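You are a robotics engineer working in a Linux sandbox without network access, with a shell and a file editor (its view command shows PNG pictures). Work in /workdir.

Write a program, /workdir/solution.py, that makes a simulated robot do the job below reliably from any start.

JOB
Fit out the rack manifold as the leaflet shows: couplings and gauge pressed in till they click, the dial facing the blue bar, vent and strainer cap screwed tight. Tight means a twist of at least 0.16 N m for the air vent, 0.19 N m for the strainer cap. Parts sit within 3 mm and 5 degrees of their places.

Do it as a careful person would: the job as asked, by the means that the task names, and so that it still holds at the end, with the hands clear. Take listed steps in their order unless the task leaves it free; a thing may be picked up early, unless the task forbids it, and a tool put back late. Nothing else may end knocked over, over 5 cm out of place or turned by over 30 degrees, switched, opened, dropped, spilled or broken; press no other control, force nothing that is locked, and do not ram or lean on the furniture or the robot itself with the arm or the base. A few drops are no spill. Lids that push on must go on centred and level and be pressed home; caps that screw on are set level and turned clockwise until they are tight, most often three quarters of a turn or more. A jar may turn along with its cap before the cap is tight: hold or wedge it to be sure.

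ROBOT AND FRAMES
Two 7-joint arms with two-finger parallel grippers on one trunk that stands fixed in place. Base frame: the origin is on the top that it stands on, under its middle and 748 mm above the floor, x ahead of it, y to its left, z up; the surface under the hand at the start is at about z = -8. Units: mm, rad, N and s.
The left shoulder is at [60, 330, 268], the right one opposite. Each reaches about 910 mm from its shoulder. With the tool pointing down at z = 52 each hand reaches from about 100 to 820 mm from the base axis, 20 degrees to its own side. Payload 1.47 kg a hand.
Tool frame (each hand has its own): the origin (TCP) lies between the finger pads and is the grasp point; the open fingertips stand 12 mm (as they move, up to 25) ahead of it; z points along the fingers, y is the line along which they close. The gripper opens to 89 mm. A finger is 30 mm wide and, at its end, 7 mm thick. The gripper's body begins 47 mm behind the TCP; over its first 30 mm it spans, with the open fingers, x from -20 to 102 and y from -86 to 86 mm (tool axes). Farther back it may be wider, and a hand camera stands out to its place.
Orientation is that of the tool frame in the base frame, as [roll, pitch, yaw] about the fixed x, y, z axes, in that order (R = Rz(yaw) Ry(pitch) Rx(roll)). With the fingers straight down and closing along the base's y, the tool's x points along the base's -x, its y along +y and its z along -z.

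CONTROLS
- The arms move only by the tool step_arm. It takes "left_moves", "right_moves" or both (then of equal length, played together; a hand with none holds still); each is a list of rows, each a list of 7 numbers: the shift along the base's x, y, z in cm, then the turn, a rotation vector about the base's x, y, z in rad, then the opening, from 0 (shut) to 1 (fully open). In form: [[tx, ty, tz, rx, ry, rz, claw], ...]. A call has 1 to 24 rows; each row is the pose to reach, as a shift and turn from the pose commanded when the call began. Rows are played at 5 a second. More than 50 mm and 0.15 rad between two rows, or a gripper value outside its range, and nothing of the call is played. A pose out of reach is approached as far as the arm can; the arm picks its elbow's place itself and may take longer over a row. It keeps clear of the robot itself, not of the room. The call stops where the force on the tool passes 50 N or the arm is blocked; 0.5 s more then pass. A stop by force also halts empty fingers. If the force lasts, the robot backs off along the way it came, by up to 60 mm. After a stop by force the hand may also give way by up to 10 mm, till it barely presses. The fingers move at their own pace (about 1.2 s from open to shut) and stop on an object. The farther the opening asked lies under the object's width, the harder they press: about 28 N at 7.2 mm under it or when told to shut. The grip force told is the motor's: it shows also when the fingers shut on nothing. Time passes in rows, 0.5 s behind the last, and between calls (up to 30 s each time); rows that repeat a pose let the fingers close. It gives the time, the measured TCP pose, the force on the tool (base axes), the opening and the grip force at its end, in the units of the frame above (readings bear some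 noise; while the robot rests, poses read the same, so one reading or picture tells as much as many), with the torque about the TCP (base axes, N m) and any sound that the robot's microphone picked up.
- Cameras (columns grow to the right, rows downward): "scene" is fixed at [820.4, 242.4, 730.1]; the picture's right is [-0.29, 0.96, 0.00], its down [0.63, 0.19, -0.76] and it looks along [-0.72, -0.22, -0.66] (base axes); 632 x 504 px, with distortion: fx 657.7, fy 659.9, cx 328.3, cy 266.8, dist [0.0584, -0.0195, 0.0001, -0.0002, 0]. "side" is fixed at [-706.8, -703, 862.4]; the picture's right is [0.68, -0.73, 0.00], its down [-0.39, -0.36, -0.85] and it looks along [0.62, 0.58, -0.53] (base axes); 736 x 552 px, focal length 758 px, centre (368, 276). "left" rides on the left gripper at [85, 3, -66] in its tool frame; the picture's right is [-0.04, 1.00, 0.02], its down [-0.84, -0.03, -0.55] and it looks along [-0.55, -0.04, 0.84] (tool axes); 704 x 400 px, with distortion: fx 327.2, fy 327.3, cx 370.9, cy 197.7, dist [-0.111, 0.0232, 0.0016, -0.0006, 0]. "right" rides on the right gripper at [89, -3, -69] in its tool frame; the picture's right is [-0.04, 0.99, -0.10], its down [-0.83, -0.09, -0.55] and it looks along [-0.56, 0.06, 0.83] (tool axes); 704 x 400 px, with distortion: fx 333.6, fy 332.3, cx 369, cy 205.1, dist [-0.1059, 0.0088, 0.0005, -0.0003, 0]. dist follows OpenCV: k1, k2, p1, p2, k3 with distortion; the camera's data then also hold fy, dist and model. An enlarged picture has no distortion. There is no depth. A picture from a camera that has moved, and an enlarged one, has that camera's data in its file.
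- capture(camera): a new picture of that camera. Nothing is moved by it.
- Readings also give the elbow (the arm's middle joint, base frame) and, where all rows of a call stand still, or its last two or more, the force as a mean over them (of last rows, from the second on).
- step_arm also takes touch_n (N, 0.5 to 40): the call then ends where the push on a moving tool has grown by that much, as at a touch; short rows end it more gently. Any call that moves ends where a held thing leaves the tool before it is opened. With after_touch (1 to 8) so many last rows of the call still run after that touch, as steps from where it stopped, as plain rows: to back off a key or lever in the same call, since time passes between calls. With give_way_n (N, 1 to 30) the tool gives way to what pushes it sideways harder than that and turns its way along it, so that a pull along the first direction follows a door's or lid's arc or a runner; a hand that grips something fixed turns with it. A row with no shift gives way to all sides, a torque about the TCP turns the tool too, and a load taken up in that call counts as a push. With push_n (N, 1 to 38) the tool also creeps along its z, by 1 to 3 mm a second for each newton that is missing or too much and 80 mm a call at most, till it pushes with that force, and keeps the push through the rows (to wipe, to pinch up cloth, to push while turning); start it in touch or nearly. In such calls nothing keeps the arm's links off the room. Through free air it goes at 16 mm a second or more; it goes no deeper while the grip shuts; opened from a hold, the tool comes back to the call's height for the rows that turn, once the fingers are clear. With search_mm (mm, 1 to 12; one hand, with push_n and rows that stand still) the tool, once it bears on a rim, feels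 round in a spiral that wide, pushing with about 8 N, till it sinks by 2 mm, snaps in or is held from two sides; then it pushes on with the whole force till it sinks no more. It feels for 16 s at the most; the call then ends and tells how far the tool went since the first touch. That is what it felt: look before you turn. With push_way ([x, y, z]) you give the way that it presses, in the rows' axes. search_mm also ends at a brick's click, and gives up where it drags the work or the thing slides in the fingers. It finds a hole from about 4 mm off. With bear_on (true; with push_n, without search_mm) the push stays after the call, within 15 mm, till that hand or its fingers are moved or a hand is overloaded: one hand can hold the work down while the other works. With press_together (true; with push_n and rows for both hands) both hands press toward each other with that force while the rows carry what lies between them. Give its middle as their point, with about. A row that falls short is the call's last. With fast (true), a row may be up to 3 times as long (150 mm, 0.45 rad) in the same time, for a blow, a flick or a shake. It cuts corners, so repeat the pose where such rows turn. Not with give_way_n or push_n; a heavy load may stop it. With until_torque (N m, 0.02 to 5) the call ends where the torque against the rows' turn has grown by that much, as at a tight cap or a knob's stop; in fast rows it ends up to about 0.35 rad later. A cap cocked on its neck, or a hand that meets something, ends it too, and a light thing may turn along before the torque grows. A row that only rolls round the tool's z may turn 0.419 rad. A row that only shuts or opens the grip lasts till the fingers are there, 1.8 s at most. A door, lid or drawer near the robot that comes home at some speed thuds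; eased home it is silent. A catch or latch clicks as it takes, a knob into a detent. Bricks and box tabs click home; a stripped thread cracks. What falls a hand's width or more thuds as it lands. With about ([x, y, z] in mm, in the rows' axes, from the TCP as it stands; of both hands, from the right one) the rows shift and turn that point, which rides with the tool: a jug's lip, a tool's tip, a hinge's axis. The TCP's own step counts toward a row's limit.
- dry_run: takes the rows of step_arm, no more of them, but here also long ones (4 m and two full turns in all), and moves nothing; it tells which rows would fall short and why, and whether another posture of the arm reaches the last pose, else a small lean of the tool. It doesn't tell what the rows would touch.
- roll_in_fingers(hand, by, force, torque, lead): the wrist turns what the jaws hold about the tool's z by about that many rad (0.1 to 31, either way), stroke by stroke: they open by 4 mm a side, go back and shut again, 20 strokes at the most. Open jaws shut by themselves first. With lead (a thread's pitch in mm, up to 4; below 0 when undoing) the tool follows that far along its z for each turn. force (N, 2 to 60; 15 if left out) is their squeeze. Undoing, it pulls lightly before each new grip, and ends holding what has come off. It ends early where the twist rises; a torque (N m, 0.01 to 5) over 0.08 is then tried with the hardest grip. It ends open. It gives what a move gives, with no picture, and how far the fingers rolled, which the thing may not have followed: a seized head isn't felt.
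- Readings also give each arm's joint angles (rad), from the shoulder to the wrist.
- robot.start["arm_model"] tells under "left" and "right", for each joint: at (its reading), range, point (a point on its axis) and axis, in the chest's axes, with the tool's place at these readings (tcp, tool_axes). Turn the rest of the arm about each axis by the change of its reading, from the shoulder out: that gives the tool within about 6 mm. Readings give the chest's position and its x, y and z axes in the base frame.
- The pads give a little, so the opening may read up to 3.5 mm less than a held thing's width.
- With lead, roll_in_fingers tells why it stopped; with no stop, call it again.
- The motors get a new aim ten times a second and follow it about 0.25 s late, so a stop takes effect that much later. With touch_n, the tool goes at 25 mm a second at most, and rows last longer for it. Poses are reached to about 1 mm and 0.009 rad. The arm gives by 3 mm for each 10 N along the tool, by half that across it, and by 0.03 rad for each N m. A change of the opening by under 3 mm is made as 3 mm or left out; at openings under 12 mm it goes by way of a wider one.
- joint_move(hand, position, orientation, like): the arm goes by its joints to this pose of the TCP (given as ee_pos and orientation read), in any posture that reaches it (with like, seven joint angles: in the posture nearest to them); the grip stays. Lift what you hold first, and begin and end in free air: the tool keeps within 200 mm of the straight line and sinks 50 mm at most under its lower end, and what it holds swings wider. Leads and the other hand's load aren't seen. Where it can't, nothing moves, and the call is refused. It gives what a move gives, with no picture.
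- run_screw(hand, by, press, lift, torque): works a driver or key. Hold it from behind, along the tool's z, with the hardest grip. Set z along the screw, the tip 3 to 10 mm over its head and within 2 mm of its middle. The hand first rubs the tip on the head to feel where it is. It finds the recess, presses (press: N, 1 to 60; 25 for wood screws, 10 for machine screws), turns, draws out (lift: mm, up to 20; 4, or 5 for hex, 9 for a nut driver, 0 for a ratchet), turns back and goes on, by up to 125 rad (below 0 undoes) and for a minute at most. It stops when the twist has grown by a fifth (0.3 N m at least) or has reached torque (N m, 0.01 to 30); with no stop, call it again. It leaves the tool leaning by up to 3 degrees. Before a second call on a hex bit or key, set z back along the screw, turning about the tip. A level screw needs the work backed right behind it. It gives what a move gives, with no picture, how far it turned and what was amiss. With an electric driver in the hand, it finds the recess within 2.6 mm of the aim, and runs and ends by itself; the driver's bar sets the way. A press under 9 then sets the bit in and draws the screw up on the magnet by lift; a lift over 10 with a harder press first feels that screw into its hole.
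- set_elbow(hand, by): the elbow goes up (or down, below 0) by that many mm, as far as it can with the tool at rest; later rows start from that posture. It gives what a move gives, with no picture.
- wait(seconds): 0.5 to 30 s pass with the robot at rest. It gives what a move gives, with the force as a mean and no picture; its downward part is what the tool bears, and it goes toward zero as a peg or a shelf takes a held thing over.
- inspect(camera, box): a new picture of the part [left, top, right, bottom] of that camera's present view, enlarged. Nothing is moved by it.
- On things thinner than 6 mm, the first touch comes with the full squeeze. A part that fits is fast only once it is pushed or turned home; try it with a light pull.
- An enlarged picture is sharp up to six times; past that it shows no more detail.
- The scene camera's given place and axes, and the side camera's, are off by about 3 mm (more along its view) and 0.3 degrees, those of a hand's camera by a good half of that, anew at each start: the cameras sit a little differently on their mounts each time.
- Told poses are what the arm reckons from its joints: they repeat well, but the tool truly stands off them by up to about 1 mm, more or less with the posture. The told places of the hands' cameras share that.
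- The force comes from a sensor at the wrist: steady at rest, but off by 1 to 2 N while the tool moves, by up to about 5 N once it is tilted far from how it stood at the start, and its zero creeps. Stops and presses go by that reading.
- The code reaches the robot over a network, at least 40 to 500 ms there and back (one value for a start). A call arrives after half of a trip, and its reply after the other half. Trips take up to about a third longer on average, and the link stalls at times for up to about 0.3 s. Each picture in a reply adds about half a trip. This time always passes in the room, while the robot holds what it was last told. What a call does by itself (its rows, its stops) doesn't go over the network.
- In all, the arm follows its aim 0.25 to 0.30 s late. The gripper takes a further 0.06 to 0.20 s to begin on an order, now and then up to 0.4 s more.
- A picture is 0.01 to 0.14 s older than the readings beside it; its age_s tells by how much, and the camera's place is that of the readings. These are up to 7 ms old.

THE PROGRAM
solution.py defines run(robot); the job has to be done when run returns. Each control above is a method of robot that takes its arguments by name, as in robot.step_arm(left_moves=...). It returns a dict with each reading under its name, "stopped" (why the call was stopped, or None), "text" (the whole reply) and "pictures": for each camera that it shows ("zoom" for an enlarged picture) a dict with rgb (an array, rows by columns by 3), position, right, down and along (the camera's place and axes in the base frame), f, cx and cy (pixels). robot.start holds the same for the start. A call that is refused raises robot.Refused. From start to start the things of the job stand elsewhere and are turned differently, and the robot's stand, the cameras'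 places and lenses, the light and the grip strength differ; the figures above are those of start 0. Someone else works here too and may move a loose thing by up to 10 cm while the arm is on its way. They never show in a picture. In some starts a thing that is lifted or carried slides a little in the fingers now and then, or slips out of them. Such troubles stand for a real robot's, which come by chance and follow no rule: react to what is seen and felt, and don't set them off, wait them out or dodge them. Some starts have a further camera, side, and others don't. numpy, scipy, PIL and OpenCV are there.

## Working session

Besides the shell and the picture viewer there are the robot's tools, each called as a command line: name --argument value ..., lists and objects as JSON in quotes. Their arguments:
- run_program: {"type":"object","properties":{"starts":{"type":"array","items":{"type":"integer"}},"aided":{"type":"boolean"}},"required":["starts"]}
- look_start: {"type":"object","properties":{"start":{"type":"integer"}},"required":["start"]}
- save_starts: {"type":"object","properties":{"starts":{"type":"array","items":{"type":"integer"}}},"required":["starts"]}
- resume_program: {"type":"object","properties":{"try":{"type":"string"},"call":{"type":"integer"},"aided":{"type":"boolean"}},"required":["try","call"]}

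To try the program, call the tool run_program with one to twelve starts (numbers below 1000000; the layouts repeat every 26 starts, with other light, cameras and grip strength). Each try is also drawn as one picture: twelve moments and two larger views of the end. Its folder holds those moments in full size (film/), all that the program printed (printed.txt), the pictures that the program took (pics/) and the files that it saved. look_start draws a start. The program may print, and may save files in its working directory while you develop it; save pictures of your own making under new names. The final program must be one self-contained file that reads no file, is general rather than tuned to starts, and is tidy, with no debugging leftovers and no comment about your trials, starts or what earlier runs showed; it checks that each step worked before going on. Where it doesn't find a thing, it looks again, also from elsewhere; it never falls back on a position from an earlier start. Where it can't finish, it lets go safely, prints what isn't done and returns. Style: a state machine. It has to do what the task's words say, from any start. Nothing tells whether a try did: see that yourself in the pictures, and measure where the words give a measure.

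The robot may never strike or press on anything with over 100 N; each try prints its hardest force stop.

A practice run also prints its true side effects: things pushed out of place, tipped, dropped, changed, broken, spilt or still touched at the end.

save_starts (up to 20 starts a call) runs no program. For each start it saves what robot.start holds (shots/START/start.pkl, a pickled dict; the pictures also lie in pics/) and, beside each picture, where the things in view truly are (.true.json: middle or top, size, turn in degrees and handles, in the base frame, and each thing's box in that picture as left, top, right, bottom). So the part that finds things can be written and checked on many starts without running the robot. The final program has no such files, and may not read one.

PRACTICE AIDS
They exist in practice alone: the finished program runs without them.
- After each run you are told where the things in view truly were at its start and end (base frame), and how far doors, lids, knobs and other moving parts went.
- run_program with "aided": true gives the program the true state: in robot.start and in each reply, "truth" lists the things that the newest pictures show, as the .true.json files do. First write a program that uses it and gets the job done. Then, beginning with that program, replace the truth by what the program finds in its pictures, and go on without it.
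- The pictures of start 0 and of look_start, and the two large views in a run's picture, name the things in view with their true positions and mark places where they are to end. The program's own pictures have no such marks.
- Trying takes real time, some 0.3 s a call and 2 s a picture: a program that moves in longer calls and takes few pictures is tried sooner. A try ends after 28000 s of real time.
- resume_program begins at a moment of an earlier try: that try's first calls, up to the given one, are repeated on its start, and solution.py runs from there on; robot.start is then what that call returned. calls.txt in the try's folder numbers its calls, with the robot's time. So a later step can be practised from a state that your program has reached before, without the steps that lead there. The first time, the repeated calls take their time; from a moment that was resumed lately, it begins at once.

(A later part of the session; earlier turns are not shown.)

run_program --starts '[30024,30025,30026,30027,30028,30029,30030,30031,30032,30033,30034,30035]'

```text
start 30024: the program ran to its end; ended at 1430 s after 644 calls; force stops 1, the hardest at 50 N; side effects: none; picture: runs/057_start30024/film.png
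truly, at the start (base frame, mm): mesh strainer middle [202.0, 251.0, 24.0], turned 53.0 degrees; blue port coupling middle [619.0, 259.0, 11.0], turned -126.0 degrees; blue port coupling middle [262.0, 389.0, 11.0], turned 152.0 degrees; blue port coupling middle [454.0, 148.0, 11.0], turned -65.0 degrees; red port coupling middle [350.0, 416.0, 11.0], turned 52.0 degrees; red port coupling middle [756.0, 446.0, 11.0], turned 125.0 degrees; red port coupling middle [750.0, 326.0, 11.0], turned 118.0 degrees; strainer cap middle [330.0, 321.0, 12.0], turned -121.0 degrees; air vent middle [39.0, 202.0, 13.0], turned 9.0 degrees; push-in gauge middle [353.0, 69.0, 10.0], turned -81.0 degrees; manifold leaflet middle [614.0, 54.0, 141.0], turned -138.0 degrees
truly, at the end (base frame, mm): mesh strainer middle [312.0, 189.0, 73.0], turned 27.0 degrees; blue port coupling middle [402.0, 271.0, 78.0], turned 43.0 degrees; blue port coupling middle [441.0, 305.0, 78.0], turned 77.0 degrees; blue port coupling middle [365.0, 236.0, 78.0], turned -174.0 degrees; red port coupling middle [483.0, 259.0, 78.0], turned -82.0 degrees; red port coupling middle [445.0, 225.0, 78.0], turned -116.0 degrees; red port coupling middle [406.0, 190.0, 78.0], turned -118.0 degrees; strainer cap middle [312.0, 189.0, 90.0], turned 170.0 degrees; air vent middle [260.0, 142.0, 80.0], turned -6.0 degrees; push-in gauge middle [326.0, 118.0, 90.0], turned -138.0 degrees

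start 30025: the program ran to its end; ended at 1292 s after 627 calls; force stops 1, the hardest at 50 N; side effects: none; picture: runs/057_start30025/film.png
truly, at the start (base frame, mm): mesh strainer middle [501.0, -308.0, 19.0], turned 79.0 degrees; blue port coupling middle [350.0, 71.0, 5.0], turned -133.0 degrees; blue port coupling middle [85.0, 139.0, 5.0], turned -82.0 degrees; blue port coupling middle [158.0, -236.0, 5.0], turned 45.0 degrees; red port coupling middle [428.0, -355.0, 5.0], turned -141.0 degrees; red port coupling middle [250.0, 145.0, 5.0], turned -102.0 degrees; red port coupling middle [364.0, 1.0, 5.0], turned -160.0 degrees; strainer cap middle [258.0, -190.0, 6.0], turned -121.0 degrees; air vent middle [463.0, -178.0, 7.0], turned 175.0 degrees; push-in gauge middle [412.0, -105.0, 5.0], turned -114.0 degrees; manifold leaflet middle [640.0, -60.0, 122.0], turned -53.0 degrees
truly, at the end (base frame, mm): mesh strainer middle [365.0, -236.0, 69.0], turned 96.0 degrees; blue port coupling middle [251.0, -97.0, 75.0], turned -159.0 degrees; blue port coupling middle [319.0, -179.0, 75.0], turned 29.0 degrees; blue port coupling middle [285.0, -138.0, 75.0], turned 114.0 degrees; red port coupling middle [369.0, -138.0, 75.0], turned -176.0 degrees; red port coupling middle [301.0, -57.0, 75.0], turned 87.0 degrees; red port coupling middle [335.0, -97.0, 75.0], turned 67.0 degrees; strainer cap middle [365.0, -236.0, 88.0], turned 119.0 degrees; air vent middle [412.0, -292.0, 77.0], turned 129.0 degrees; push-in gauge middle [440.0, -225.0, 87.0], turned -50.0 degrees

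start 30026: the program ran to its end; ended at 1195 s after 580 calls; force stops 0; side effects: none; picture: runs/057_start30026/film.png
truly, at the start (base frame, mm): mesh strainer middle [162.0, -595.0, 22.0], turned -172.0 degrees; blue port coupling middle [154.0, 67.0, 9.0], turned -32.0 degrees; blue port coupling middle [194.0, -276.0, 9.0], turned -77.0 degrees; blue port coupling middle [387.0, -56.0, 9.0], turned -100.0 degrees; red port coupling middle [28.0, -161.0, 9.0], turned 148.0 degrees; red port coupling middle [216.0, 179.0, 9.0], turned -140.0 degrees; red port coupling middle [421.0, 41.0, 9.0], turned -122.0 degrees; strainer cap middle [173.0, -470.0, 10.0], turned 108.0 degrees; air vent middle [460.0, -535.0, 11.0], turned 103.0 degrees; push-in gauge middle [367.0, -469.0, 8.0], turned -94.0 degrees; manifold leaflet middle [580.0, -201.0, 139.0], turned -101.0 degrees
truly, at the end (base frame, mm): mesh strainer middle [250.0, -302.0, 72.0], turned -44.0 degrees; blue port coupling middle [264.0, -178.0, 77.0], turned 84.0 degrees; blue port coupling middle [257.0, -230.0, 78.0], turned 175.0 degrees; blue port coupling middle [270.0, -126.0, 77.0], turned 63.0 degrees; red port coupling middle [326.0, -186.0, 77.0], turned 169.0 degrees; red port coupling middle [320.0, -238.0, 77.0], turned -47.0 degrees; red port coupling middle [332.0, -134.0, 77.0], turned 37.0 degrees; strainer cap middle [249.0, -302.0, 90.0], turned -93.0 degrees; air vent middle [241.0, -373.0, 79.0], turned -153.0 degrees; push-in gauge middle [308.0, -347.0, 89.0], turned -96.0 degrees

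start 30027: the program ran to its end; ended at 1543 s after 646 calls; force stops 0; side effects: none; picture: runs/057_start30027/film.png
truly, at the start (base frame, mm): mesh strainer middle [200.0, -514.0, 18.0], turned 42.0 degrees; blue port coupling middle [335.0, 0.0, 5.0], turned 1.0 degrees; blue port coupling middle [415.0, 137.0, 5.0], turned 157.0 degrees; blue port coupling middle [208.0, -149.0, 5.0], turned -95.0 degrees; red port coupling middle [185.0, 244.0, 5.0], turned -77.0 degrees; red port coupling middle [458.0, 32.0, 5.0], turned -53.0 degrees; red port coupling middle [157.0, 73.0, 5.0], turned -164.0 degrees; strainer cap middle [460.0, -441.0, 6.0], turned 100.0 degrees; air vent middle [397.0, -287.0, 7.0], turned -130.0 degrees; push-in gauge middle [350.0, -604.0, 4.0], turned -11.0 degrees; manifold leaflet middle [623.0, -285.0, 124.0], turned -89.0 degrees; thread tape roll middle [692.0, 145.0, 2.0], turned -82.0 degrees
truly, at the end (base frame, mm): mesh strainer middle [295.0, -238.0, 66.0], turned -8.0 degrees; blue port coupling middle [295.0, -169.0, 71.0], turned 157.0 degrees; blue port coupling middle [296.0, -67.0, 71.0], turned 68.0 degrees; blue port coupling middle [296.0, -118.0, 71.0], turned -140.0 degrees; red port coupling middle [356.0, -169.0, 71.0], turned 132.0 degrees; red port coupling middle [357.0, -67.0, 71.0], turned 68.0 degrees; red port coupling middle [357.0, -118.0, 71.0], turned 95.0 degrees; strainer cap middle [295.0, -238.0, 84.0], turned -101.0 degrees; air vent middle [295.0, -308.0, 73.0], turned -148.0 degrees; push-in gauge middle [357.0, -276.0, 83.0], turned -90.0 degrees

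start 30028: the program ran to its end; ended at 1475 s after 628 calls; force stops 0; side effects: none; picture: runs/057_start30028/film.png
truly, at the start (base frame, mm): mesh strainer middle [368.0, -75.0, 18.0], turned 142.0 degrees; blue port coupling middle [218.0, -28.0, 5.0], turned 8.0 degrees; blue port coupling middle [159.0, -106.0, 5.0], turned -59.0 degrees; blue port coupling middle [26.0, 124.0, 5.0], turned -86.0 degrees; red port coupling middle [322.0, -331.0, 5.0], turned 82.0 degrees; red port coupling middle [180.0, 168.0, 5.0], turned 131.0 degrees; red port coupling middle [78.0, -108.0, 5.0], turned 12.0 degrees; strainer cap middle [280.0, 60.0, 6.0], turned -101.0 degrees; air vent middle [523.0, -279.0, 7.0], turned -62.0 degrees; push-in gauge middle [186.0, -213.0, 4.0], turned 115.0 degrees; manifold leaflet middle [557.0, 7.0, 123.0], turned -54.0 degrees; thread tape roll middle [381.0, 284.0, 1.0], turned -51.0 degrees
truly, at the end (base frame, mm): mesh strainer middle [338.0, -249.0, 69.0], turned 135.0 degrees; blue port coupling middle [292.0, -192.0, 75.0], turned 54.0 degrees; blue port coupling middle [258.0, -149.0, 75.0], turned -30.0 degrees; blue port coupling middle [225.0, -107.0, 75.0], turned -162.0 degrees; red port coupling middle [343.0, -152.0, 75.0], turned -89.0 degrees; red port coupling middle [275.0, -67.0, 75.0], turned -5.0 degrees; red port coupling middle [309.0, -109.0, 75.0], turned -164.0 degrees; strainer cap middle [338.0, -250.0, 88.0], turned 100.0 degrees; air vent middle [383.0, -307.0, 77.0], turned 108.0 degrees; push-in gauge middle [413.0, -240.0, 87.0], turned -52.0 degrees

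start 30029: the program ran to its end; ended at 1409 s after 673 calls; force stops 0; side effects: none; picture: runs/057_start30029/film.png
truly, at the start (base frame, mm): mesh strainer middle [416.0, -531.0, 20.0], turned 156.0 degrees; blue port coupling middle [197.0, -56.0, 7.0], turned 43.0 degrees; blue port coupling middle [264.0, -401.0, 7.0], turned 123.0 degrees; blue port coupling middle [119.0, -23.0, 7.0], turned 67.0 degrees; red port coupling middle [415.0, 278.0, 7.0], turned -62.0 degrees; red port coupling middle [164.0, -130.0, 7.0], turned 169.0 degrees; red port coupling middle [423.0, 156.0, 7.0], turned 76.0 degrees; strainer cap middle [124.0, 91.0, 8.0], turned 91.0 degrees; air vent middle [416.0, -347.0, 9.0], turned 161.0 degrees; push-in gauge middle [185.0, -266.0, 6.0], turned 171.0 degrees; manifold leaflet middle [568.0, -198.0, 121.0], turned -86.0 degrees
truly, at the end (base frame, mm): mesh strainer middle [303.0, -220.0, 71.0], turned -130.0 degrees; blue port coupling middle [289.0, -94.0, 76.0], turned -179.0 degrees; blue port coupling middle [294.0, -148.0, 76.0], turned -66.0 degrees; blue port coupling middle [283.0, -41.0, 77.0], turned -152.0 degrees; red port coupling middle [358.0, -141.0, 77.0], turned -85.0 degrees; red port coupling middle [353.0, -87.0, 76.0], turned -175.0 degrees; red port coupling middle [347.0, -34.0, 77.0], turned 57.0 degrees; strainer cap middle [302.0, -220.0, 90.0], turned -116.0 degrees; air vent middle [310.0, -293.0, 79.0], turned 160.0 degrees; push-in gauge middle [371.0, -252.0, 89.0], turned -83.0 degrees

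start 30030: the program ran to its end; ended at 1381 s after 667 calls; force stops 0; side effects: none; picture: runs/057_start30030/film.png
truly, at the start (base frame, mm): mesh strainer middle [165.0, -204.0, 16.0], turned 114.0 degrees; blue port coupling middle [120.0, 71.0, 3.0], turned 153.0 degrees; blue port coupling middle [263.0, 164.0, 3.0], turned 79.0 degrees; blue port coupling middle [106.0, -14.0, 3.0], turned 46.0 degrees; red port coupling middle [319.0, 253.0, 3.0], turned 46.0 degrees; red port coupling middle [269.0, 379.0, 3.0], turned 96.0 degrees; red port coupling middle [39.0, 236.0, 3.0], turned 109.0 degrees; strainer cap middle [97.0, -213.0, 4.0], turned -113.0 degrees; air vent middle [200.0, -343.0, 5.0], turned -55.0 degrees; push-in gauge middle [62.0, -134.0, 2.0], turned -7.0 degrees; manifold leaflet middle [481.0, -8.0, 128.0], turned -95.0 degrees; thread tape roll middle [577.0, 299.0, -1.0], turned -106.0 degrees; parts carton middle [515.0, 494.0, 39.0], turned -54.0 degrees
truly, at the end (base frame, mm): mesh strainer middle [200.0, -157.0, 64.0], turned 118.0 degrees; blue port coupling middle [192.0, -88.0, 69.0], turned 19.0 degrees; blue port coupling middle [188.0, -37.0, 69.0], turned -152.0 degrees; blue port coupling middle [183.0, 13.0, 69.0], turned 116.0 degrees; red port coupling middle [249.0, -32.0, 69.0], turned -40.0 degrees; red port coupling middle [244.0, 19.0, 69.0], turned 55.0 degrees; red port coupling middle [254.0, -82.0, 69.0], turned -66.0 degrees; strainer cap middle [200.0, -157.0, 82.0], turned -33.0 degrees; air vent middle [206.0, -226.0, 71.0], turned 22.0 degrees; push-in gauge middle [264.0, -188.0, 81.0], turned -85.0 degrees

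start 30031: the program ran to its end; ended at 1821 s after 760 calls; force stops 0; side effects: none; picture: runs/057_start30031/film.png
truly, at the start (base frame, mm): mesh strainer middle [248.0, -501.0, 15.0], turned -40.0 degrees; blue port coupling middle [149.0, -299.0, 2.0], turned 89.0 degrees; blue port coupling middle [397.0, -302.0, 2.0], turned -132.0 degrees; blue port coupling middle [400.0, -367.0, 2.0], turned 173.0 degrees; red port coupling middle [425.0, -152.0, 2.0], turned 101.0 degrees; red port coupling middle [314.0, -147.0, 2.0], turned -95.0 degrees; red port coupling middle [199.0, 97.0, 2.0], turned -6.0 degrees; strainer cap middle [178.0, -546.0, 3.0], turned -36.0 degrees; air vent middle [432.0, -569.0, 4.0], turned -6.0 degrees; push-in gauge middle [119.0, -449.0, 1.0], turned 126.0 degrees; thread tape roll middle [630.0, 26.0, -1.0], turned 108.0 degrees; manifold leaflet middle [564.0, -286.0, 114.0], turned -99.0 degrees; parts carton middle [698.0, 190.0, 33.0], turned -87.0 degrees
truly, at the end (base frame, mm): mesh strainer middle [264.0, -372.0, 63.0], turned -1.0 degrees; blue port coupling middle [269.0, -302.0, 68.0], turned 71.0 degrees; blue port coupling middle [277.0, -200.0, 68.0], turned 175.0 degrees; blue port coupling middle [273.0, -251.0, 68.0], turned 164.0 degrees; red port coupling middle [338.0, -205.0, 68.0], turned 45.0 degrees; red port coupling middle [334.0, -256.0, 68.0], turned 81.0 degrees; red port coupling middle [330.0, -307.0, 68.0], turned -27.0 degrees; strainer cap middle [264.0, -372.0, 81.0], turned 99.0 degrees; air vent middle [258.0, -441.0, 70.0], turned 169.0 degrees; push-in gauge middle [323.0, -414.0, 80.0], turned -94.0 degrees

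start 30032: the program ran to its end; ended at 1278 s after 609 calls; force stops 1, the hardest at 50 N; side effects: none; picture: runs/057_start30032/film.png
truly, at the start (base frame, mm): mesh strainer middle [214.0, -336.0, 23.0], turned -82.0 degrees; blue port coupling middle [180.0, -13.0, 10.0], turned 120.0 degrees; blue port coupling middle [379.0, -28.0, 10.0], turned 130.0 degrees; blue port coupling middle [425.0, -174.0, 10.0], turned -139.0 degrees; red port coupling middle [182.0, -232.0, 10.0], turned -58.0 degrees; red port coupling middle [435.0, -100.0, 10.0], turned -122.0 degrees; red port coupling middle [449.0, -332.0, 10.0], turned -53.0 degrees; strainer cap middle [262.0, -576.0, 11.0], turned 56.0 degrees; air vent middle [312.0, -681.0, 12.0], turned 170.0 degrees; push-in gauge middle [429.0, -657.0, 9.0], turned 78.0 degrees; manifold leaflet middle [594.0, -234.0, 134.0], turned -85.0 degrees
truly, at the end (base frame, mm): mesh strainer middle [303.0, -317.0, 71.0], turned -75.0 degrees; blue port coupling middle [294.0, -196.0, 76.0], turned 157.0 degrees; blue port coupling middle [291.0, -145.0, 76.0], turned -174.0 degrees; blue port coupling middle [298.0, -247.0, 76.0], turned 157.0 degrees; red port coupling middle [359.0, -243.0, 76.0], turned 166.0 degrees; red port coupling middle [352.0, -141.0, 76.0], turned -177.0 degrees; red port coupling middle [355.0, -192.0, 76.0], turned 179.0 degrees; strainer cap middle [303.0, -316.0, 89.0], turned 59.0 degrees; air vent middle [308.0, -386.0, 78.0], turned 137.0 degrees; push-in gauge middle [367.0, -349.0, 88.0], turned -86.0 degrees

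start 30033: the program ran to its end; ended at 1260 s after 607 calls; force stops 1, the hardest at 50 N; side effects: none; picture: runs/057_start30033/film.png
truly, at the start (base frame, mm): mesh strainer middle [388.0, -427.0, 18.0], turned -28.0 degrees; blue port coupling middle [430.0, -33.0, 5.0], turned -51.0 degrees; blue port coupling middle [366.0, -345.0, 5.0], turned -110.0 degrees; blue port coupling middle [106.0, -199.0, 5.0], turned 61.0 degrees; red port coupling middle [302.0, -112.0, 5.0], turned 25.0 degrees; red port coupling middle [489.0, -177.0, 5.0], turned 44.0 degrees; red port coupling middle [179.0, 59.0, 5.0], turned -142.0 degrees; strainer cap middle [156.0, -434.0, 6.0], turned 127.0 degrees; air vent middle [57.0, -547.0, 7.0], turned 69.0 degrees; push-in gauge middle [153.0, -649.0, 4.0], turned -79.0 degrees; thread tape roll middle [650.0, 40.0, 2.0], turned -125.0 degrees; parts carton middle [637.0, 188.0, 36.0], turned -139.0 degrees
truly, at the end (base frame, mm): mesh strainer middle [227.0, -358.0, 66.0], turned -102.0 degrees; blue port coupling middle [246.0, -188.0, 72.0], turned 61.0 degrees; blue port coupling middle [240.0, -238.0, 72.0], turned -7.0 degrees; blue port coupling middle [235.0, -289.0, 71.0], turned -130.0 degrees; red port coupling middle [296.0, -296.0, 71.0], turned 150.0 degrees; red port coupling middle [307.0, -194.0, 71.0], turned 19.0 degrees; red port coupling middle [301.0, -245.0, 71.0], turned -29.0 degrees; strainer cap middle [227.0, -358.0, 84.0], turned -179.0 degrees; air vent middle [219.0, -428.0, 73.0], turned 81.0 degrees; push-in gauge middle [284.0, -402.0, 83.0], turned -96.0 degrees

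start 30034: the program ran to its end; ended at 1557 s after 743 calls; force stops 1, the hardest at 50 N; side effects: none; picture: runs/057_start30034/film.png
truly, at the start (base frame, mm): mesh strainer middle [191.0, -48.0, 15.0], turned -98.0 degrees; blue port coupling middle [171.0, 164.0, 2.0], turned -173.0 degrees; blue port coupling middle [416.0, -10.0, 2.0], turned 157.0 degrees; blue port coupling middle [97.0, -111.0, 2.0], turned 36.0 degrees; red port coupling middle [422.0, -141.0, 2.0], turned 160.0 degrees; red port coupling middle [503.0, 142.0, 2.0], turned 99.0 degrees; red port coupling middle [137.0, -245.0, 2.0], turned 163.0 degrees; strainer cap middle [174.0, -588.0, 3.0], turned -108.0 degrees; air vent middle [63.0, -226.0, 4.0], turned -133.0 degrees; push-in gauge middle [323.0, -465.0, 30.0], turned 102.0 degrees; manifold leaflet middle [575.0, -264.0, 127.0], turned -101.0 degrees; thread tape roll middle [624.0, 102.0, -2.0], turned -148.0 degrees
truly, at the end (base frame, mm): mesh strainer middle [238.0, -274.0, 64.0], turned 16.0 degrees; blue port coupling middle [253.0, -151.0, 69.0], turned 83.0 degrees; blue port coupling middle [246.0, -203.0, 69.0], turned 176.0 degrees; blue port coupling middle [259.0, -100.0, 69.0], turned -166.0 degrees; red port coupling middle [315.0, -159.0, 69.0], turned 178.0 degrees; red port coupling middle [321.0, -107.0, 69.0], turned 36.0 degrees; red port coupling middle [308.0, -211.0, 69.0], turned 166.0 degrees; strainer cap middle [238.0, -274.0, 82.0], turned 52.0 degrees; air vent middle [229.0, -344.0, 71.0], turned 55.0 degrees; push-in gauge middle [296.0, -319.0, 81.0], turned -96.0 degrees

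start 30035: the program ran to its end; ended at 1357 s after 622 calls; force stops 1, the hardest at 50 N; side effects: none; picture: runs/057_start30035/film.png
truly, at the start (base frame, mm): mesh strainer middle [261.0, -516.0, 15.0], turned -140.0 degrees; blue port coupling middle [416.0, -174.0, 2.0], turned 127.0 degrees; blue port coupling middle [411.0, -112.0, 2.0], turned 173.0 degrees; blue port coupling middle [170.0, -270.0, 2.0], turned 11.0 degrees; red port coupling middle [167.0, 27.0, 2.0], turned 88.0 degrees; red port coupling middle [436.0, -344.0, 2.0], turned 35.0 degrees; red port coupling middle [252.0, -155.0, 2.0], turned -131.0 degrees; strainer cap middle [190.0, -447.0, 3.0], turned 72.0 degrees; air vent middle [239.0, -605.0, 4.0], turned 37.0 degrees; push-in gauge middle [171.0, -386.0, 2.0], turned -112.0 degrees; manifold leaflet middle [616.0, -351.0, 114.0], turned -96.0 degrees
truly, at the end (base frame, mm): mesh strainer middle [307.0, -364.0, 65.0], turned -117.0 degrees; blue port coupling middle [305.0, -240.0, 70.0], turned -43.0 degrees; blue port coupling middle [305.0, -188.0, 70.0], turned 177.0 degrees; blue port coupling middle [305.0, -293.0, 70.0], turned -14.0 degrees; red port coupling middle [367.0, -187.0, 70.0], turned 44.0 degrees; red port coupling middle [367.0, -239.0, 71.0], turned -37.0 degrees; red port coupling middle [369.0, -292.0, 70.0], turned 174.0 degrees; strainer cap middle [307.0, -364.0, 83.0], turned 119.0 degrees; air vent middle [308.0, -436.0, 72.0], turned -46.0 degrees; push-in gauge middle [371.0, -402.0, 82.0], turned -90.0 degrees
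```

run_program --starts '[30036,30037,30038,30039,30040,30041,30042,30043,30044,30045,30046,30047]'

```text
start 30036: the program ran to its end; ended at 1288 s after 524 calls; force stops 0; side effects: none; picture: runs/058_start30036/film.png
truly, at the start (base frame, mm): mesh strainer middle [334.0, -57.0, 18.0], turned -132.0 degrees; blue port coupling middle [606.0, 111.0, 4.0], turned 4.0 degrees; blue port coupling middle [585.0, 214.0, 4.0], turned 148.0 degrees; blue port coupling middle [429.0, 101.0, 4.0], turned 26.0 degrees; red port coupling middle [750.0, -104.0, 4.0], turned -15.0 degrees; red port coupling middle [869.0, 115.0, 4.0], turned -79.0 degrees; red port coupling middle [770.0, 123.0, 4.0], turned 119.0 degrees; strainer cap middle [316.0, 82.0, 5.0], turned -46.0 degrees; air vent middle [552.0, -109.0, 7.0], turned -76.0 degrees; push-in gauge middle [315.0, 198.0, 4.0], turned -115.0 degrees; manifold leaflet middle [582.0, -261.0, 117.0], turned 178.0 degrees
truly, at the end (base frame, mm): mesh strainer middle [464.0, 22.0, 66.0], turned -111.0 degrees; blue port coupling middle [586.0, 17.0, 72.0], turned 85.0 degrees; blue port coupling middle [638.0, 16.0, 71.0], turned 63.0 degrees; blue port coupling middle [535.0, 19.0, 71.0], turned 93.0 degrees; red port coupling middle [635.0, -46.0, 71.0], turned -136.0 degrees; red port coupling middle [532.0, -43.0, 71.0], turned -173.0 degrees; red port coupling middle [584.0, -45.0, 72.0], turned 64.0 degrees; strainer cap middle [464.0, 22.0, 84.0], turned -108.0 degrees; air vent middle [394.0, 24.0, 74.0], turned 127.0 degrees; push-in gauge middle [424.0, -39.0, 83.0], turned 178.0 degrees

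start 30037: the program ran to its end; ended at 1240 s after 596 calls; force stops 0; side effects: none; picture: runs/058_start30037/film.png
truly, at the start (base frame, mm): mesh strainer middle [584.0, -295.0, 20.0], turned -136.0 degrees; blue port coupling middle [121.0, -13.0, 7.0], turned -143.0 degrees; blue port coupling middle [213.0, 109.0, 7.0], turned -1.0 degrees; blue port coupling middle [319.0, -29.0, 7.0], turned 12.0 degrees; red port coupling middle [146.0, 180.0, 7.0], turned 116.0 degrees; red port coupling middle [265.0, 48.0, 7.0], turned -55.0 degrees; red port coupling middle [157.0, -203.0, 7.0], turned 45.0 degrees; strainer cap middle [365.0, -426.0, 7.0], turned 55.0 degrees; air vent middle [220.0, -288.0, 9.0], turned -62.0 degrees; push-in gauge middle [320.0, -292.0, 6.0], turned -166.0 degrees; manifold leaflet middle [529.0, -38.0, 124.0], turned -56.0 degrees
truly, at the end (base frame, mm): mesh strainer middle [290.0, -180.0, 68.0], turned -101.0 degrees; blue port coupling middle [246.0, -126.0, 73.0], turned 68.0 degrees; blue port coupling middle [181.0, -48.0, 73.0], turned 140.0 degrees; blue port coupling middle [214.0, -87.0, 73.0], turned 118.0 degrees; red port coupling middle [261.0, -48.0, 73.0], turned -28.0 degrees; red port coupling middle [228.0, -9.0, 73.0], turned 81.0 degrees; red port coupling middle [293.0, -87.0, 73.0], turned -178.0 degrees; strainer cap middle [291.0, -180.0, 85.0], turned 22.0 degrees; air vent middle [335.0, -233.0, 75.0], turned -134.0 degrees; push-in gauge middle [362.0, -169.0, 85.0], turned -50.0 degrees

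start 30038: the program ran to its end; ended at 1552 s after 623 calls; force stops 0; side effects: none; picture: runs/058_start30038/film.png
truly, at the start (base frame, mm): mesh strainer middle [393.0, -387.0, 17.0], turned 147.0 degrees; blue port coupling middle [228.0, -23.0, 3.0], turned -154.0 degrees; blue port coupling middle [186.0, 119.0, 3.0], turned -138.0 degrees; blue port coupling middle [128.0, -240.0, 3.0], turned -104.0 degrees; red port coupling middle [306.0, -24.0, 3.0], turned 91.0 degrees; red port coupling middle [463.0, 3.0, 3.0], turned 161.0 degrees; red port coupling middle [371.0, -33.0, 3.0], turned 57.0 degrees; strainer cap middle [389.0, -309.0, 4.0], turned 50.0 degrees; air vent middle [274.0, -602.0, 5.0], turned 129.0 degrees; push-in gauge middle [419.0, -550.0, 3.0], turned -89.0 degrees; manifold leaflet middle [557.0, -286.0, 120.0], turned -97.0 degrees
truly, at the end (base frame, mm): mesh strainer middle [265.0, -260.0, 68.0], turned 57.0 degrees; blue port coupling middle [264.0, -187.0, 74.0], turned 168.0 degrees; blue port coupling middle [263.0, -132.0, 74.0], turned -176.0 degrees; blue port coupling middle [262.0, -78.0, 74.0], turned -158.0 degrees; red port coupling middle [329.0, -185.0, 74.0], turned -45.0 degrees; red port coupling middle [328.0, -131.0, 74.0], turned 47.0 degrees; red port coupling middle [327.0, -77.0, 74.0], turned 39.0 degrees; strainer cap middle [266.0, -260.0, 87.0], turned -141.0 degrees; air vent middle [267.0, -334.0, 76.0], turned 62.0 degrees; push-in gauge middle [332.0, -298.0, 86.0], turned -89.0 degrees

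start 30039: the program ran to its end; ended at 1080 s after 511 calls; force stops 0; side effects: none; picture: runs/058_start30039/film.png
truly, at the start (base frame, mm): mesh strainer middle [163.0, -198.0, 22.0], turned -145.0 degrees; blue port coupling middle [102.0, -131.0, 9.0], turned -117.0 degrees; blue port coupling middle [410.0, 142.0, 9.0], turned 157.0 degrees; blue port coupling middle [391.0, -223.0, 9.0], turned 154.0 degrees; red port coupling middle [390.0, -2.0, 9.0], turned -146.0 degrees; red port coupling middle [219.0, -650.0, 9.0], turned 100.0 degrees; red port coupling middle [364.0, -382.0, 9.0], turned -28.0 degrees; strainer cap middle [324.0, -31.0, 10.0], turned 16.0 degrees; air vent middle [133.0, -570.0, 11.0], turned -155.0 degrees; push-in gauge middle [315.0, -667.0, 8.0], turned 63.0 degrees; thread tape roll middle [636.0, 96.0, 6.0], turned -97.0 degrees; manifold leaflet middle [581.0, -284.0, 139.0], turned -86.0 degrees; parts carton middle [594.0, 235.0, 39.0], turned -84.0 degrees
truly, at the end (base frame, mm): mesh strainer middle [244.0, -327.0, 71.0], turned -141.0 degrees; blue port coupling middle [238.0, -204.0, 76.0], turned 159.0 degrees; blue port coupling middle [235.0, -153.0, 76.0], turned 69.0 degrees; blue port coupling middle [241.0, -256.0, 76.0], turned -9.0 degrees; red port coupling middle [297.0, -149.0, 76.0], turned 53.0 degrees; red port coupling middle [300.0, -201.0, 76.0], turned -14.0 degrees; red port coupling middle [303.0, -253.0, 76.0], turned -64.0 degrees; strainer cap middle [245.0, -327.0, 89.0], turned -15.0 degrees; air vent middle [249.0, -398.0, 78.0], turned 154.0 degrees; push-in gauge middle [309.0, -361.0, 88.0], turned -87.0 degrees

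start 30040: the program ran to its end; ended at 1054 s after 510 calls; force stops 0; side effects: none; picture: runs/058_start30040/film.png
truly, at the start (base frame, mm): mesh strainer middle [351.0, -606.0, 18.0], turned -55.0 degrees; blue port coupling middle [436.0, -111.0, 5.0], turned 139.0 degrees; blue port coupling middle [434.0, 218.0, 5.0], turned -38.0 degrees; blue port coupling middle [164.0, 185.0, 5.0], turned 82.0 degrees; red port coupling middle [219.0, -166.0, 5.0], turned -113.0 degrees; red port coupling middle [259.0, 249.0, 5.0], turned -107.0 degrees; red port coupling middle [130.0, 71.0, 5.0], turned 179.0 degrees; strainer cap middle [444.0, -179.0, 6.0], turned -79.0 degrees; air vent middle [277.0, -602.0, 7.0], turned -35.0 degrees; push-in gauge middle [444.0, -439.0, 4.0], turned -171.0 degrees; manifold leaflet middle [610.0, -110.0, 133.0], turned -87.0 degrees
truly, at the end (base frame, mm): mesh strainer middle [295.0, -212.0, 68.0], turned 18.0 degrees; blue port coupling middle [289.0, -139.0, 74.0], turned -174.0 degrees; blue port coupling middle [285.0, -87.0, 74.0], turned 95.0 degrees; blue port coupling middle [281.0, -33.0, 74.0], turned -153.0 degrees; red port coupling middle [353.0, -134.0, 74.0], turned -153.0 degrees; red port coupling middle [349.0, -80.0, 74.0], turned 31.0 degrees; red port coupling middle [344.0, -28.0, 74.0], turned -129.0 degrees; strainer cap middle [295.0, -211.0, 87.0], turned -10.0 degrees; air vent middle [302.0, -284.0, 76.0], turned -14.0 degrees; push-in gauge middle [363.0, -245.0, 86.0], turned -86.0 degrees

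start 30041: the program ran to its end; ended at 1515 s after 659 calls; force stops 0; side effects: none; picture: runs/058_start30041/film.png
truly, at the start (base frame, mm): mesh strainer middle [198.0, -432.0, 24.0], turned 139.0 degrees; blue port coupling middle [290.0, -80.0, 27.0], turned 110.0 degrees; blue port coupling middle [44.0, 88.0, 11.0], turned 30.0 degrees; blue port coupling middle [404.0, -36.0, 11.0], turned -135.0 degrees; red port coupling middle [142.0, 91.0, 11.0], turned -85.0 degrees; red port coupling middle [122.0, -220.0, 11.0], turned -6.0 degrees; red port coupling middle [447.0, 92.0, 11.0], turned -146.0 degrees; strainer cap middle [83.0, -547.0, 12.0], turned 15.0 degrees; air vent middle [419.0, -349.0, 13.0], turned 34.0 degrees; push-in gauge middle [338.0, -423.0, 39.0], turned 5.0 degrees; manifold leaflet middle [572.0, -234.0, 127.0], turned -85.0 degrees
truly, at the end (base frame, mm): mesh strainer middle [266.0, -281.0, 73.0], turned 97.0 degrees; blue port coupling middle [261.0, -159.0, 78.0], turned 109.0 degrees; blue port coupling middle [263.0, -211.0, 78.0], turned -13.0 degrees; blue port coupling middle [260.0, -107.0, 78.0], turned -177.0 degrees; red port coupling middle [323.0, -157.0, 78.0], turned -46.0 degrees; red port coupling middle [325.0, -209.0, 78.0], turned -174.0 degrees; red port coupling middle [322.0, -105.0, 79.0], turned 77.0 degrees; strainer cap middle [265.0, -282.0, 91.0], turned -74.0 degrees; air vent middle [267.0, -352.0, 80.0], turned 57.0 degrees; push-in gauge middle [329.0, -318.0, 90.0], turned -88.0 degrees

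start 30042: the program ran to its end; ended at 1216 s after 567 calls; force stops 0; side effects: none; picture: runs/058_start30042/film.png
truly, at the start (base frame, mm): mesh strainer middle [452.0, -82.0, 17.0], turned 33.0 degrees; blue port coupling middle [92.0, 31.0, 4.0], turned -110.0 degrees; blue port coupling middle [186.0, -189.0, 4.0], turned -49.0 degrees; blue port coupling middle [194.0, -80.0, 4.0], turned 80.0 degrees; red port coupling middle [129.0, -115.0, 4.0], turned -92.0 degrees; red port coupling middle [253.0, 15.0, 4.0], turned 35.0 degrees; red port coupling middle [191.0, 278.0, 4.0], turned -123.0 degrees; strainer cap middle [509.0, -307.0, 5.0], turned -121.0 degrees; air vent middle [349.0, -496.0, 6.0], turned -158.0 degrees; push-in gauge middle [182.0, -279.0, 4.0], turned 30.0 degrees; manifold leaflet middle [637.0, -101.0, 129.0], turned -85.0 degrees; thread tape roll middle [596.0, 249.0, 1.0], turned -120.0 degrees
truly, at the end (base frame, mm): mesh strainer middle [308.0, -220.0, 66.0], turned 18.0 degrees; blue port coupling middle [300.0, -151.0, 71.0], turned -67.0 degrees; blue port coupling middle [294.0, -100.0, 71.0], turned -179.0 degrees; blue port coupling middle [288.0, -49.0, 71.0], turned -155.0 degrees; red port coupling middle [349.0, -42.0, 71.0], turned 117.0 degrees; red port coupling middle [355.0, -93.0, 71.0], turned -53.0 degrees; red port coupling middle [361.0, -144.0, 71.0], turned -65.0 degrees; strainer cap middle [308.0, -220.0, 83.0], turned 10.0 degrees; air vent middle [316.0, -289.0, 73.0], turned -154.0 degrees; push-in gauge middle [374.0, -250.0, 83.0], turned -84.0 degrees

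start 30043: the program ran to its end; ended at 1246 s after 574 calls; force stops 0; side effects: none; picture: runs/058_start30043/film.png
truly, at the start (base frame, mm): mesh strainer middle [244.0, 314.0, 20.0], turned -82.0 degrees; blue port coupling middle [205.0, 286.0, 7.0], turned 142.0 degrees; blue port coupling middle [585.0, 239.0, 7.0], turned 81.0 degrees; blue port coupling middle [360.0, 411.0, 7.0], turned 171.0 degrees; red port coupling middle [308.0, 349.0, 7.0], turned 103.0 degrees; red port coupling middle [525.0, 466.0, 7.0], turned 31.0 degrees; red port coupling middle [484.0, 621.0, 7.0], turned 160.0 degrees; strainer cap middle [112.0, -148.0, 8.0], turned 137.0 degrees; air vent middle [17.0, 120.0, 9.0], turned -130.0 degrees; push-in gauge middle [178.0, 213.0, 6.0], turned 17.0 degrees; manifold leaflet middle [559.0, 20.0, 126.0], turned -140.0 degrees
truly, at the end (base frame, mm): mesh strainer middle [303.0, 181.0, 69.0], turned -108.0 degrees; blue port coupling middle [356.0, 229.0, 74.0], turned -161.0 degrees; blue port coupling middle [395.0, 263.0, 74.0], turned -153.0 degrees; blue port coupling middle [434.0, 298.0, 74.0], turned 62.0 degrees; red port coupling middle [437.0, 217.0, 74.0], turned -116.0 degrees; red port coupling middle [398.0, 182.0, 74.0], turned -116.0 degrees; red port coupling middle [476.0, 251.0, 74.0], turned 65.0 degrees; strainer cap middle [303.0, 182.0, 87.0], turned -64.0 degrees; air vent middle [250.0, 135.0, 77.0], turned -67.0 degrees; push-in gauge middle [317.0, 110.0, 87.0], turned -138.0 degrees

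start 30044: the program ran to its end; ended at 1222 s after 565 calls; force stops 0; side effects: none; picture: runs/058_start30044/film.png
truly, at the start (base frame, mm): mesh strainer middle [126.0, -523.0, 20.0], turned -22.0 degrees; blue port coupling middle [319.0, 237.0, 6.0], turned 52.0 degrees; blue port coupling middle [184.0, -156.0, 6.0], turned 26.0 degrees; blue port coupling middle [209.0, 89.0, 6.0], turned 177.0 degrees; red port coupling middle [400.0, -36.0, 6.0], turned -159.0 degrees; red port coupling middle [498.0, 108.0, 6.0], turned -170.0 degrees; red port coupling middle [395.0, -222.0, 6.0], turned 177.0 degrees; strainer cap middle [463.0, -524.0, 7.0], turned 44.0 degrees; air vent middle [397.0, -401.0, 9.0], turned -27.0 degrees; push-in gauge middle [186.0, -259.0, 6.0], turned -37.0 degrees; manifold leaflet middle [565.0, -203.0, 129.0], turned -96.0 degrees
truly, at the end (base frame, mm): mesh strainer middle [265.0, -267.0, 70.0], turned 39.0 degrees; blue port coupling middle [272.0, -195.0, 76.0], turned -8.0 degrees; blue port coupling middle [282.0, -89.0, 76.0], turned -164.0 degrees; blue port coupling middle [277.0, -142.0, 76.0], turned 174.0 degrees; red port coupling middle [346.0, -95.0, 76.0], turned 44.0 degrees; red port coupling middle [341.0, -148.0, 76.0], turned -162.0 degrees; red port coupling middle [336.0, -201.0, 76.0], turned -49.0 degrees; strainer cap middle [265.0, -267.0, 89.0], turned -25.0 degrees; air vent middle [258.0, -339.0, 78.0], turned 64.0 degrees; push-in gauge middle [326.0, -312.0, 88.0], turned -96.0 degrees

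start 30045: the program ran to its end; ended at 1267 s after 563 calls; force stops 0; side effects: none; picture: runs/058_start30045/film.png
truly, at the start (base frame, mm): mesh strainer middle [169.0, -222.0, 23.0], turned -40.0 degrees; blue port coupling middle [538.0, -4.0, 10.0], turned 25.0 degrees; blue port coupling middle [397.0, -79.0, 27.0], turned -122.0 degrees; blue port coupling middle [426.0, 61.0, 10.0], turned -44.0 degrees; red port coupling middle [182.0, 91.0, 10.0], turned 46.0 degrees; red port coupling middle [195.0, 244.0, 10.0], turned 37.0 degrees; red port coupling middle [460.0, -43.0, 10.0], turned 45.0 degrees; strainer cap middle [208.0, -297.0, 11.0], turned 39.0 degrees; air vent middle [429.0, -283.0, 12.0], turned 84.0 degrees; push-in gauge middle [443.0, -163.0, 9.0], turned -124.0 degrees; manifold leaflet middle [616.0, -285.0, 123.0], turned -89.0 degrees; thread tape roll middle [692.0, 199.0, 6.0], turned -79.0 degrees; parts carton middle [636.0, 317.0, 40.0], turned -51.0 degrees
truly, at the end (base frame, mm): mesh strainer middle [291.0, -260.0, 74.0], turned -18.0 degrees; blue port coupling middle [294.0, -78.0, 80.0], turned -163.0 degrees; blue port coupling middle [292.0, -185.0, 80.0], turned -146.0 degrees; blue port coupling middle [293.0, -132.0, 80.0], turned 89.0 degrees; red port coupling middle [358.0, -133.0, 80.0], turned -178.0 degrees; red port coupling middle [357.0, -187.0, 80.0], turned -46.0 degrees; red port coupling middle [359.0, -79.0, 80.0], turned 21.0 degrees; strainer cap middle [291.0, -259.0, 93.0], turned -139.0 degrees; air vent middle [290.0, -333.0, 82.0], turned -59.0 degrees; push-in gauge middle [356.0, -300.0, 92.0], turned -91.0 degrees

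start 30046: the program ran to its end; ended at 250 s after 102 calls; force stops 0; side effects: none; picture: runs/058_start30046/film.png
truly, at the start (base frame, mm): mesh strainer middle [355.0, -315.0, 24.0], turned 60.0 degrees; blue port coupling middle [351.0, 114.0, 10.0], turned 167.0 degrees; blue port coupling middle [166.0, -253.0, 10.0], turned -29.0 degrees; blue port coupling middle [343.0, -35.0, 10.0], turned -146.0 degrees; red port coupling middle [257.0, 78.0, 10.0], turned -149.0 degrees; red port coupling middle [435.0, -79.0, 10.0], turned -58.0 degrees; red port coupling middle [229.0, -180.0, 10.0], turned 145.0 degrees; strainer cap middle [705.0, -353.0, 11.0], turned -141.0 degrees; air vent middle [751.0, -428.0, 12.0], turned -55.0 degrees; push-in gauge middle [572.0, -604.0, 10.0], turned 108.0 degrees; manifold leaflet middle [612.0, -20.0, 129.0], turned -50.0 degrees; thread tape roll middle [421.0, 322.0, 6.0], turned -90.0 degrees
truly, at the end (base frame, mm): mesh strainer middle [355.0, -315.0, 24.0], turned 60.0 degrees; blue port coupling middle [351.0, 114.0, 10.0], turned 167.0 degrees; blue port coupling middle [166.0, -253.0, 10.0], turned -29.0 degrees; blue port coupling middle [343.0, -35.0, 10.0], turned -146.0 degrees; red port coupling middle [257.0, 78.0, 10.0], turned -149.0 degrees; red port coupling middle [435.0, -79.0, 10.0], turned -58.0 degrees; red port coupling middle [229.0, -180.0, 10.0], turned 145.0 degrees; strainer cap middle [705.0, -353.0, 11.0], turned -141.0 degrees; air vent middle [751.0, -428.0, 12.0], turned -55.0 degrees; push-in gauge middle [572.0, -604.0, 10.0], turned 108.0 degrees
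Not done: red 1 (not reached)
Not done: red 2 (not reached)
Not done: red 3 (not reached)
Not done: blue 1 (not reached)
Not done: blue 2 (not reached)
Not done: blue 3 (not reached)
Not done: strainer (not reached)
Not done: cap (not reached)
Not done: vent (not reached)
Not done: gauge (not reached)

start 30047: the program ran to its end; ended at 1588 s after 763 calls; force stops 0; side effects: none; picture: runs/058_start30047/film.png
truly, at the start (base frame, mm): mesh strainer middle [155.0, -577.0, 16.0], turned -96.0 degrees; blue port coupling middle [360.0, -281.0, 2.0], turned -111.0 degrees; blue port coupling middle [425.0, 136.0, 2.0], turned 152.0 degrees; blue port coupling middle [220.0, -128.0, 2.0], turned -156.0 degrees; red port coupling middle [377.0, -190.0, 2.0], turned -53.0 degrees; red port coupling middle [192.0, -1.0, 2.0], turned 46.0 degrees; red port coupling middle [431.0, -61.0, 2.0], turned 158.0 degrees; strainer cap middle [167.0, -354.0, 3.0], turned -16.0 degrees; air vent middle [72.0, -469.0, 4.0], turned -114.0 degrees; push-in gauge middle [388.0, -446.0, 1.0], turned -23.0 degrees
truly, at the end (base frame, mm): mesh strainer middle [258.0, -375.0, 67.0], turned -74.0 degrees; blue port coupling middle [256.0, -245.0, 73.0], turned -68.0 degrees; blue port coupling middle [256.0, -191.0, 73.0], turned 68.0 degrees; blue port coupling middle [257.0, -300.0, 73.0], turned 15.0 degrees; red port coupling middle [323.0, -299.0, 73.0], turned 11.0 degrees; red port coupling middle [322.0, -244.0, 73.0], turned 162.0 degrees; red port coupling middle [321.0, -190.0, 73.0], turned 26.0 degrees; strainer cap middle [258.0, -374.0, 86.0], turned -57.0 degrees; air vent middle [259.0, -449.0, 75.0], turned -54.0 degrees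; push-in gauge middle [324.0, -413.0, 86.0], turned -89.0 degrees
```

run_program --starts '[30048,30049]'

```text
start 30048: the program ran to its end; ended at 1101 s after 528 calls; force stops 0; side effects: none; picture: runs/059_start30048/film.png
truly, at the start (base frame, mm): mesh strainer middle [381.0, 84.0, 19.0], turned -79.0 degrees; blue port coupling middle [226.0, 99.0, 6.0], turned 107.0 degrees; blue port coupling middle [669.0, 536.0, 6.0], turned 122.0 degrees; blue port coupling middle [557.0, 320.0, 6.0], turned 109.0 degrees; red port coupling middle [557.0, 618.0, 6.0], turned -159.0 degrees; red port coupling middle [510.0, 217.0, 6.0], turned -93.0 degrees; red port coupling middle [282.0, 317.0, 6.0], turned -150.0 degrees; strainer cap middle [686.0, 377.0, 7.0], turned 0.0 degrees; air vent middle [134.0, 60.0, 9.0], turned 106.0 degrees; push-in gauge middle [187.0, 259.0, 6.0], turned -34.0 degrees; manifold leaflet middle [593.0, 83.0, 134.0], turned -130.0 degrees
truly, at the end (base frame, mm): mesh strainer middle [322.0, 226.0, 68.0], turned -72.0 degrees; blue port coupling middle [399.0, 320.0, 74.0], turned 52.0 degrees; blue port coupling middle [432.0, 360.0, 74.0], turned 29.0 degrees; blue port coupling middle [367.0, 280.0, 74.0], turned -175.0 degrees; red port coupling middle [448.0, 281.0, 74.0], turned -117.0 degrees; red port coupling middle [480.0, 321.0, 74.0], turned 32.0 degrees; red port coupling middle [415.0, 241.0, 74.0], turned -111.0 degrees; strainer cap middle [322.0, 226.0, 86.0], turned -168.0 degrees; air vent middle [278.0, 171.0, 76.0], turned 68.0 degrees; push-in gauge middle [347.0, 157.0, 86.0], turned -129.0 degrees

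start 30049: the program ran to its end; ended at 1258 s after 561 calls; force stops 0; side effects: none; picture: runs/059_start30049/film.png
truly, at the start (base frame, mm): mesh strainer middle [247.0, 339.0, 23.0], turned 57.0 degrees; blue port coupling middle [624.0, 621.0, 10.0], turned 87.0 degrees; blue port coupling middle [612.0, 300.0, 10.0], turned -48.0 degrees; blue port coupling middle [544.0, 209.0, 10.0], turned 24.0 degrees; red port coupling middle [377.0, 517.0, 10.0], turned -103.0 degrees; red port coupling middle [468.0, 403.0, 10.0], turned 152.0 degrees; red port coupling middle [502.0, 483.0, 10.0], turned -176.0 degrees; strainer cap middle [76.0, -63.0, 11.0], turned 37.0 degrees; air vent middle [54.0, 96.0, 12.0], turned 40.0 degrees; push-in gauge middle [340.0, 405.0, 9.0], turned 113.0 degrees; manifold leaflet middle [615.0, 58.0, 127.0], turned -147.0 degrees
truly, at the end (base frame, mm): mesh strainer middle [320.0, 224.0, 74.0], turned 74.0 degrees; blue port coupling middle [458.0, 340.0, 80.0], turned 90.0 degrees; blue port coupling middle [376.0, 271.0, 80.0], turned -116.0 degrees; blue port coupling middle [417.0, 305.0, 80.0], turned -164.0 degrees; red port coupling middle [499.0, 290.0, 80.0], turned 63.0 degrees; red port coupling middle [417.0, 222.0, 80.0], turned -53.0 degrees; red port coupling middle [458.0, 257.0, 80.0], turned -95.0 degrees; strainer cap middle [320.0, 224.0, 93.0], turned -158.0 degrees; air vent middle [264.0, 177.0, 82.0], turned 90.0 degrees; push-in gauge middle [332.0, 149.0, 92.0], turned -140.0 degrees
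```

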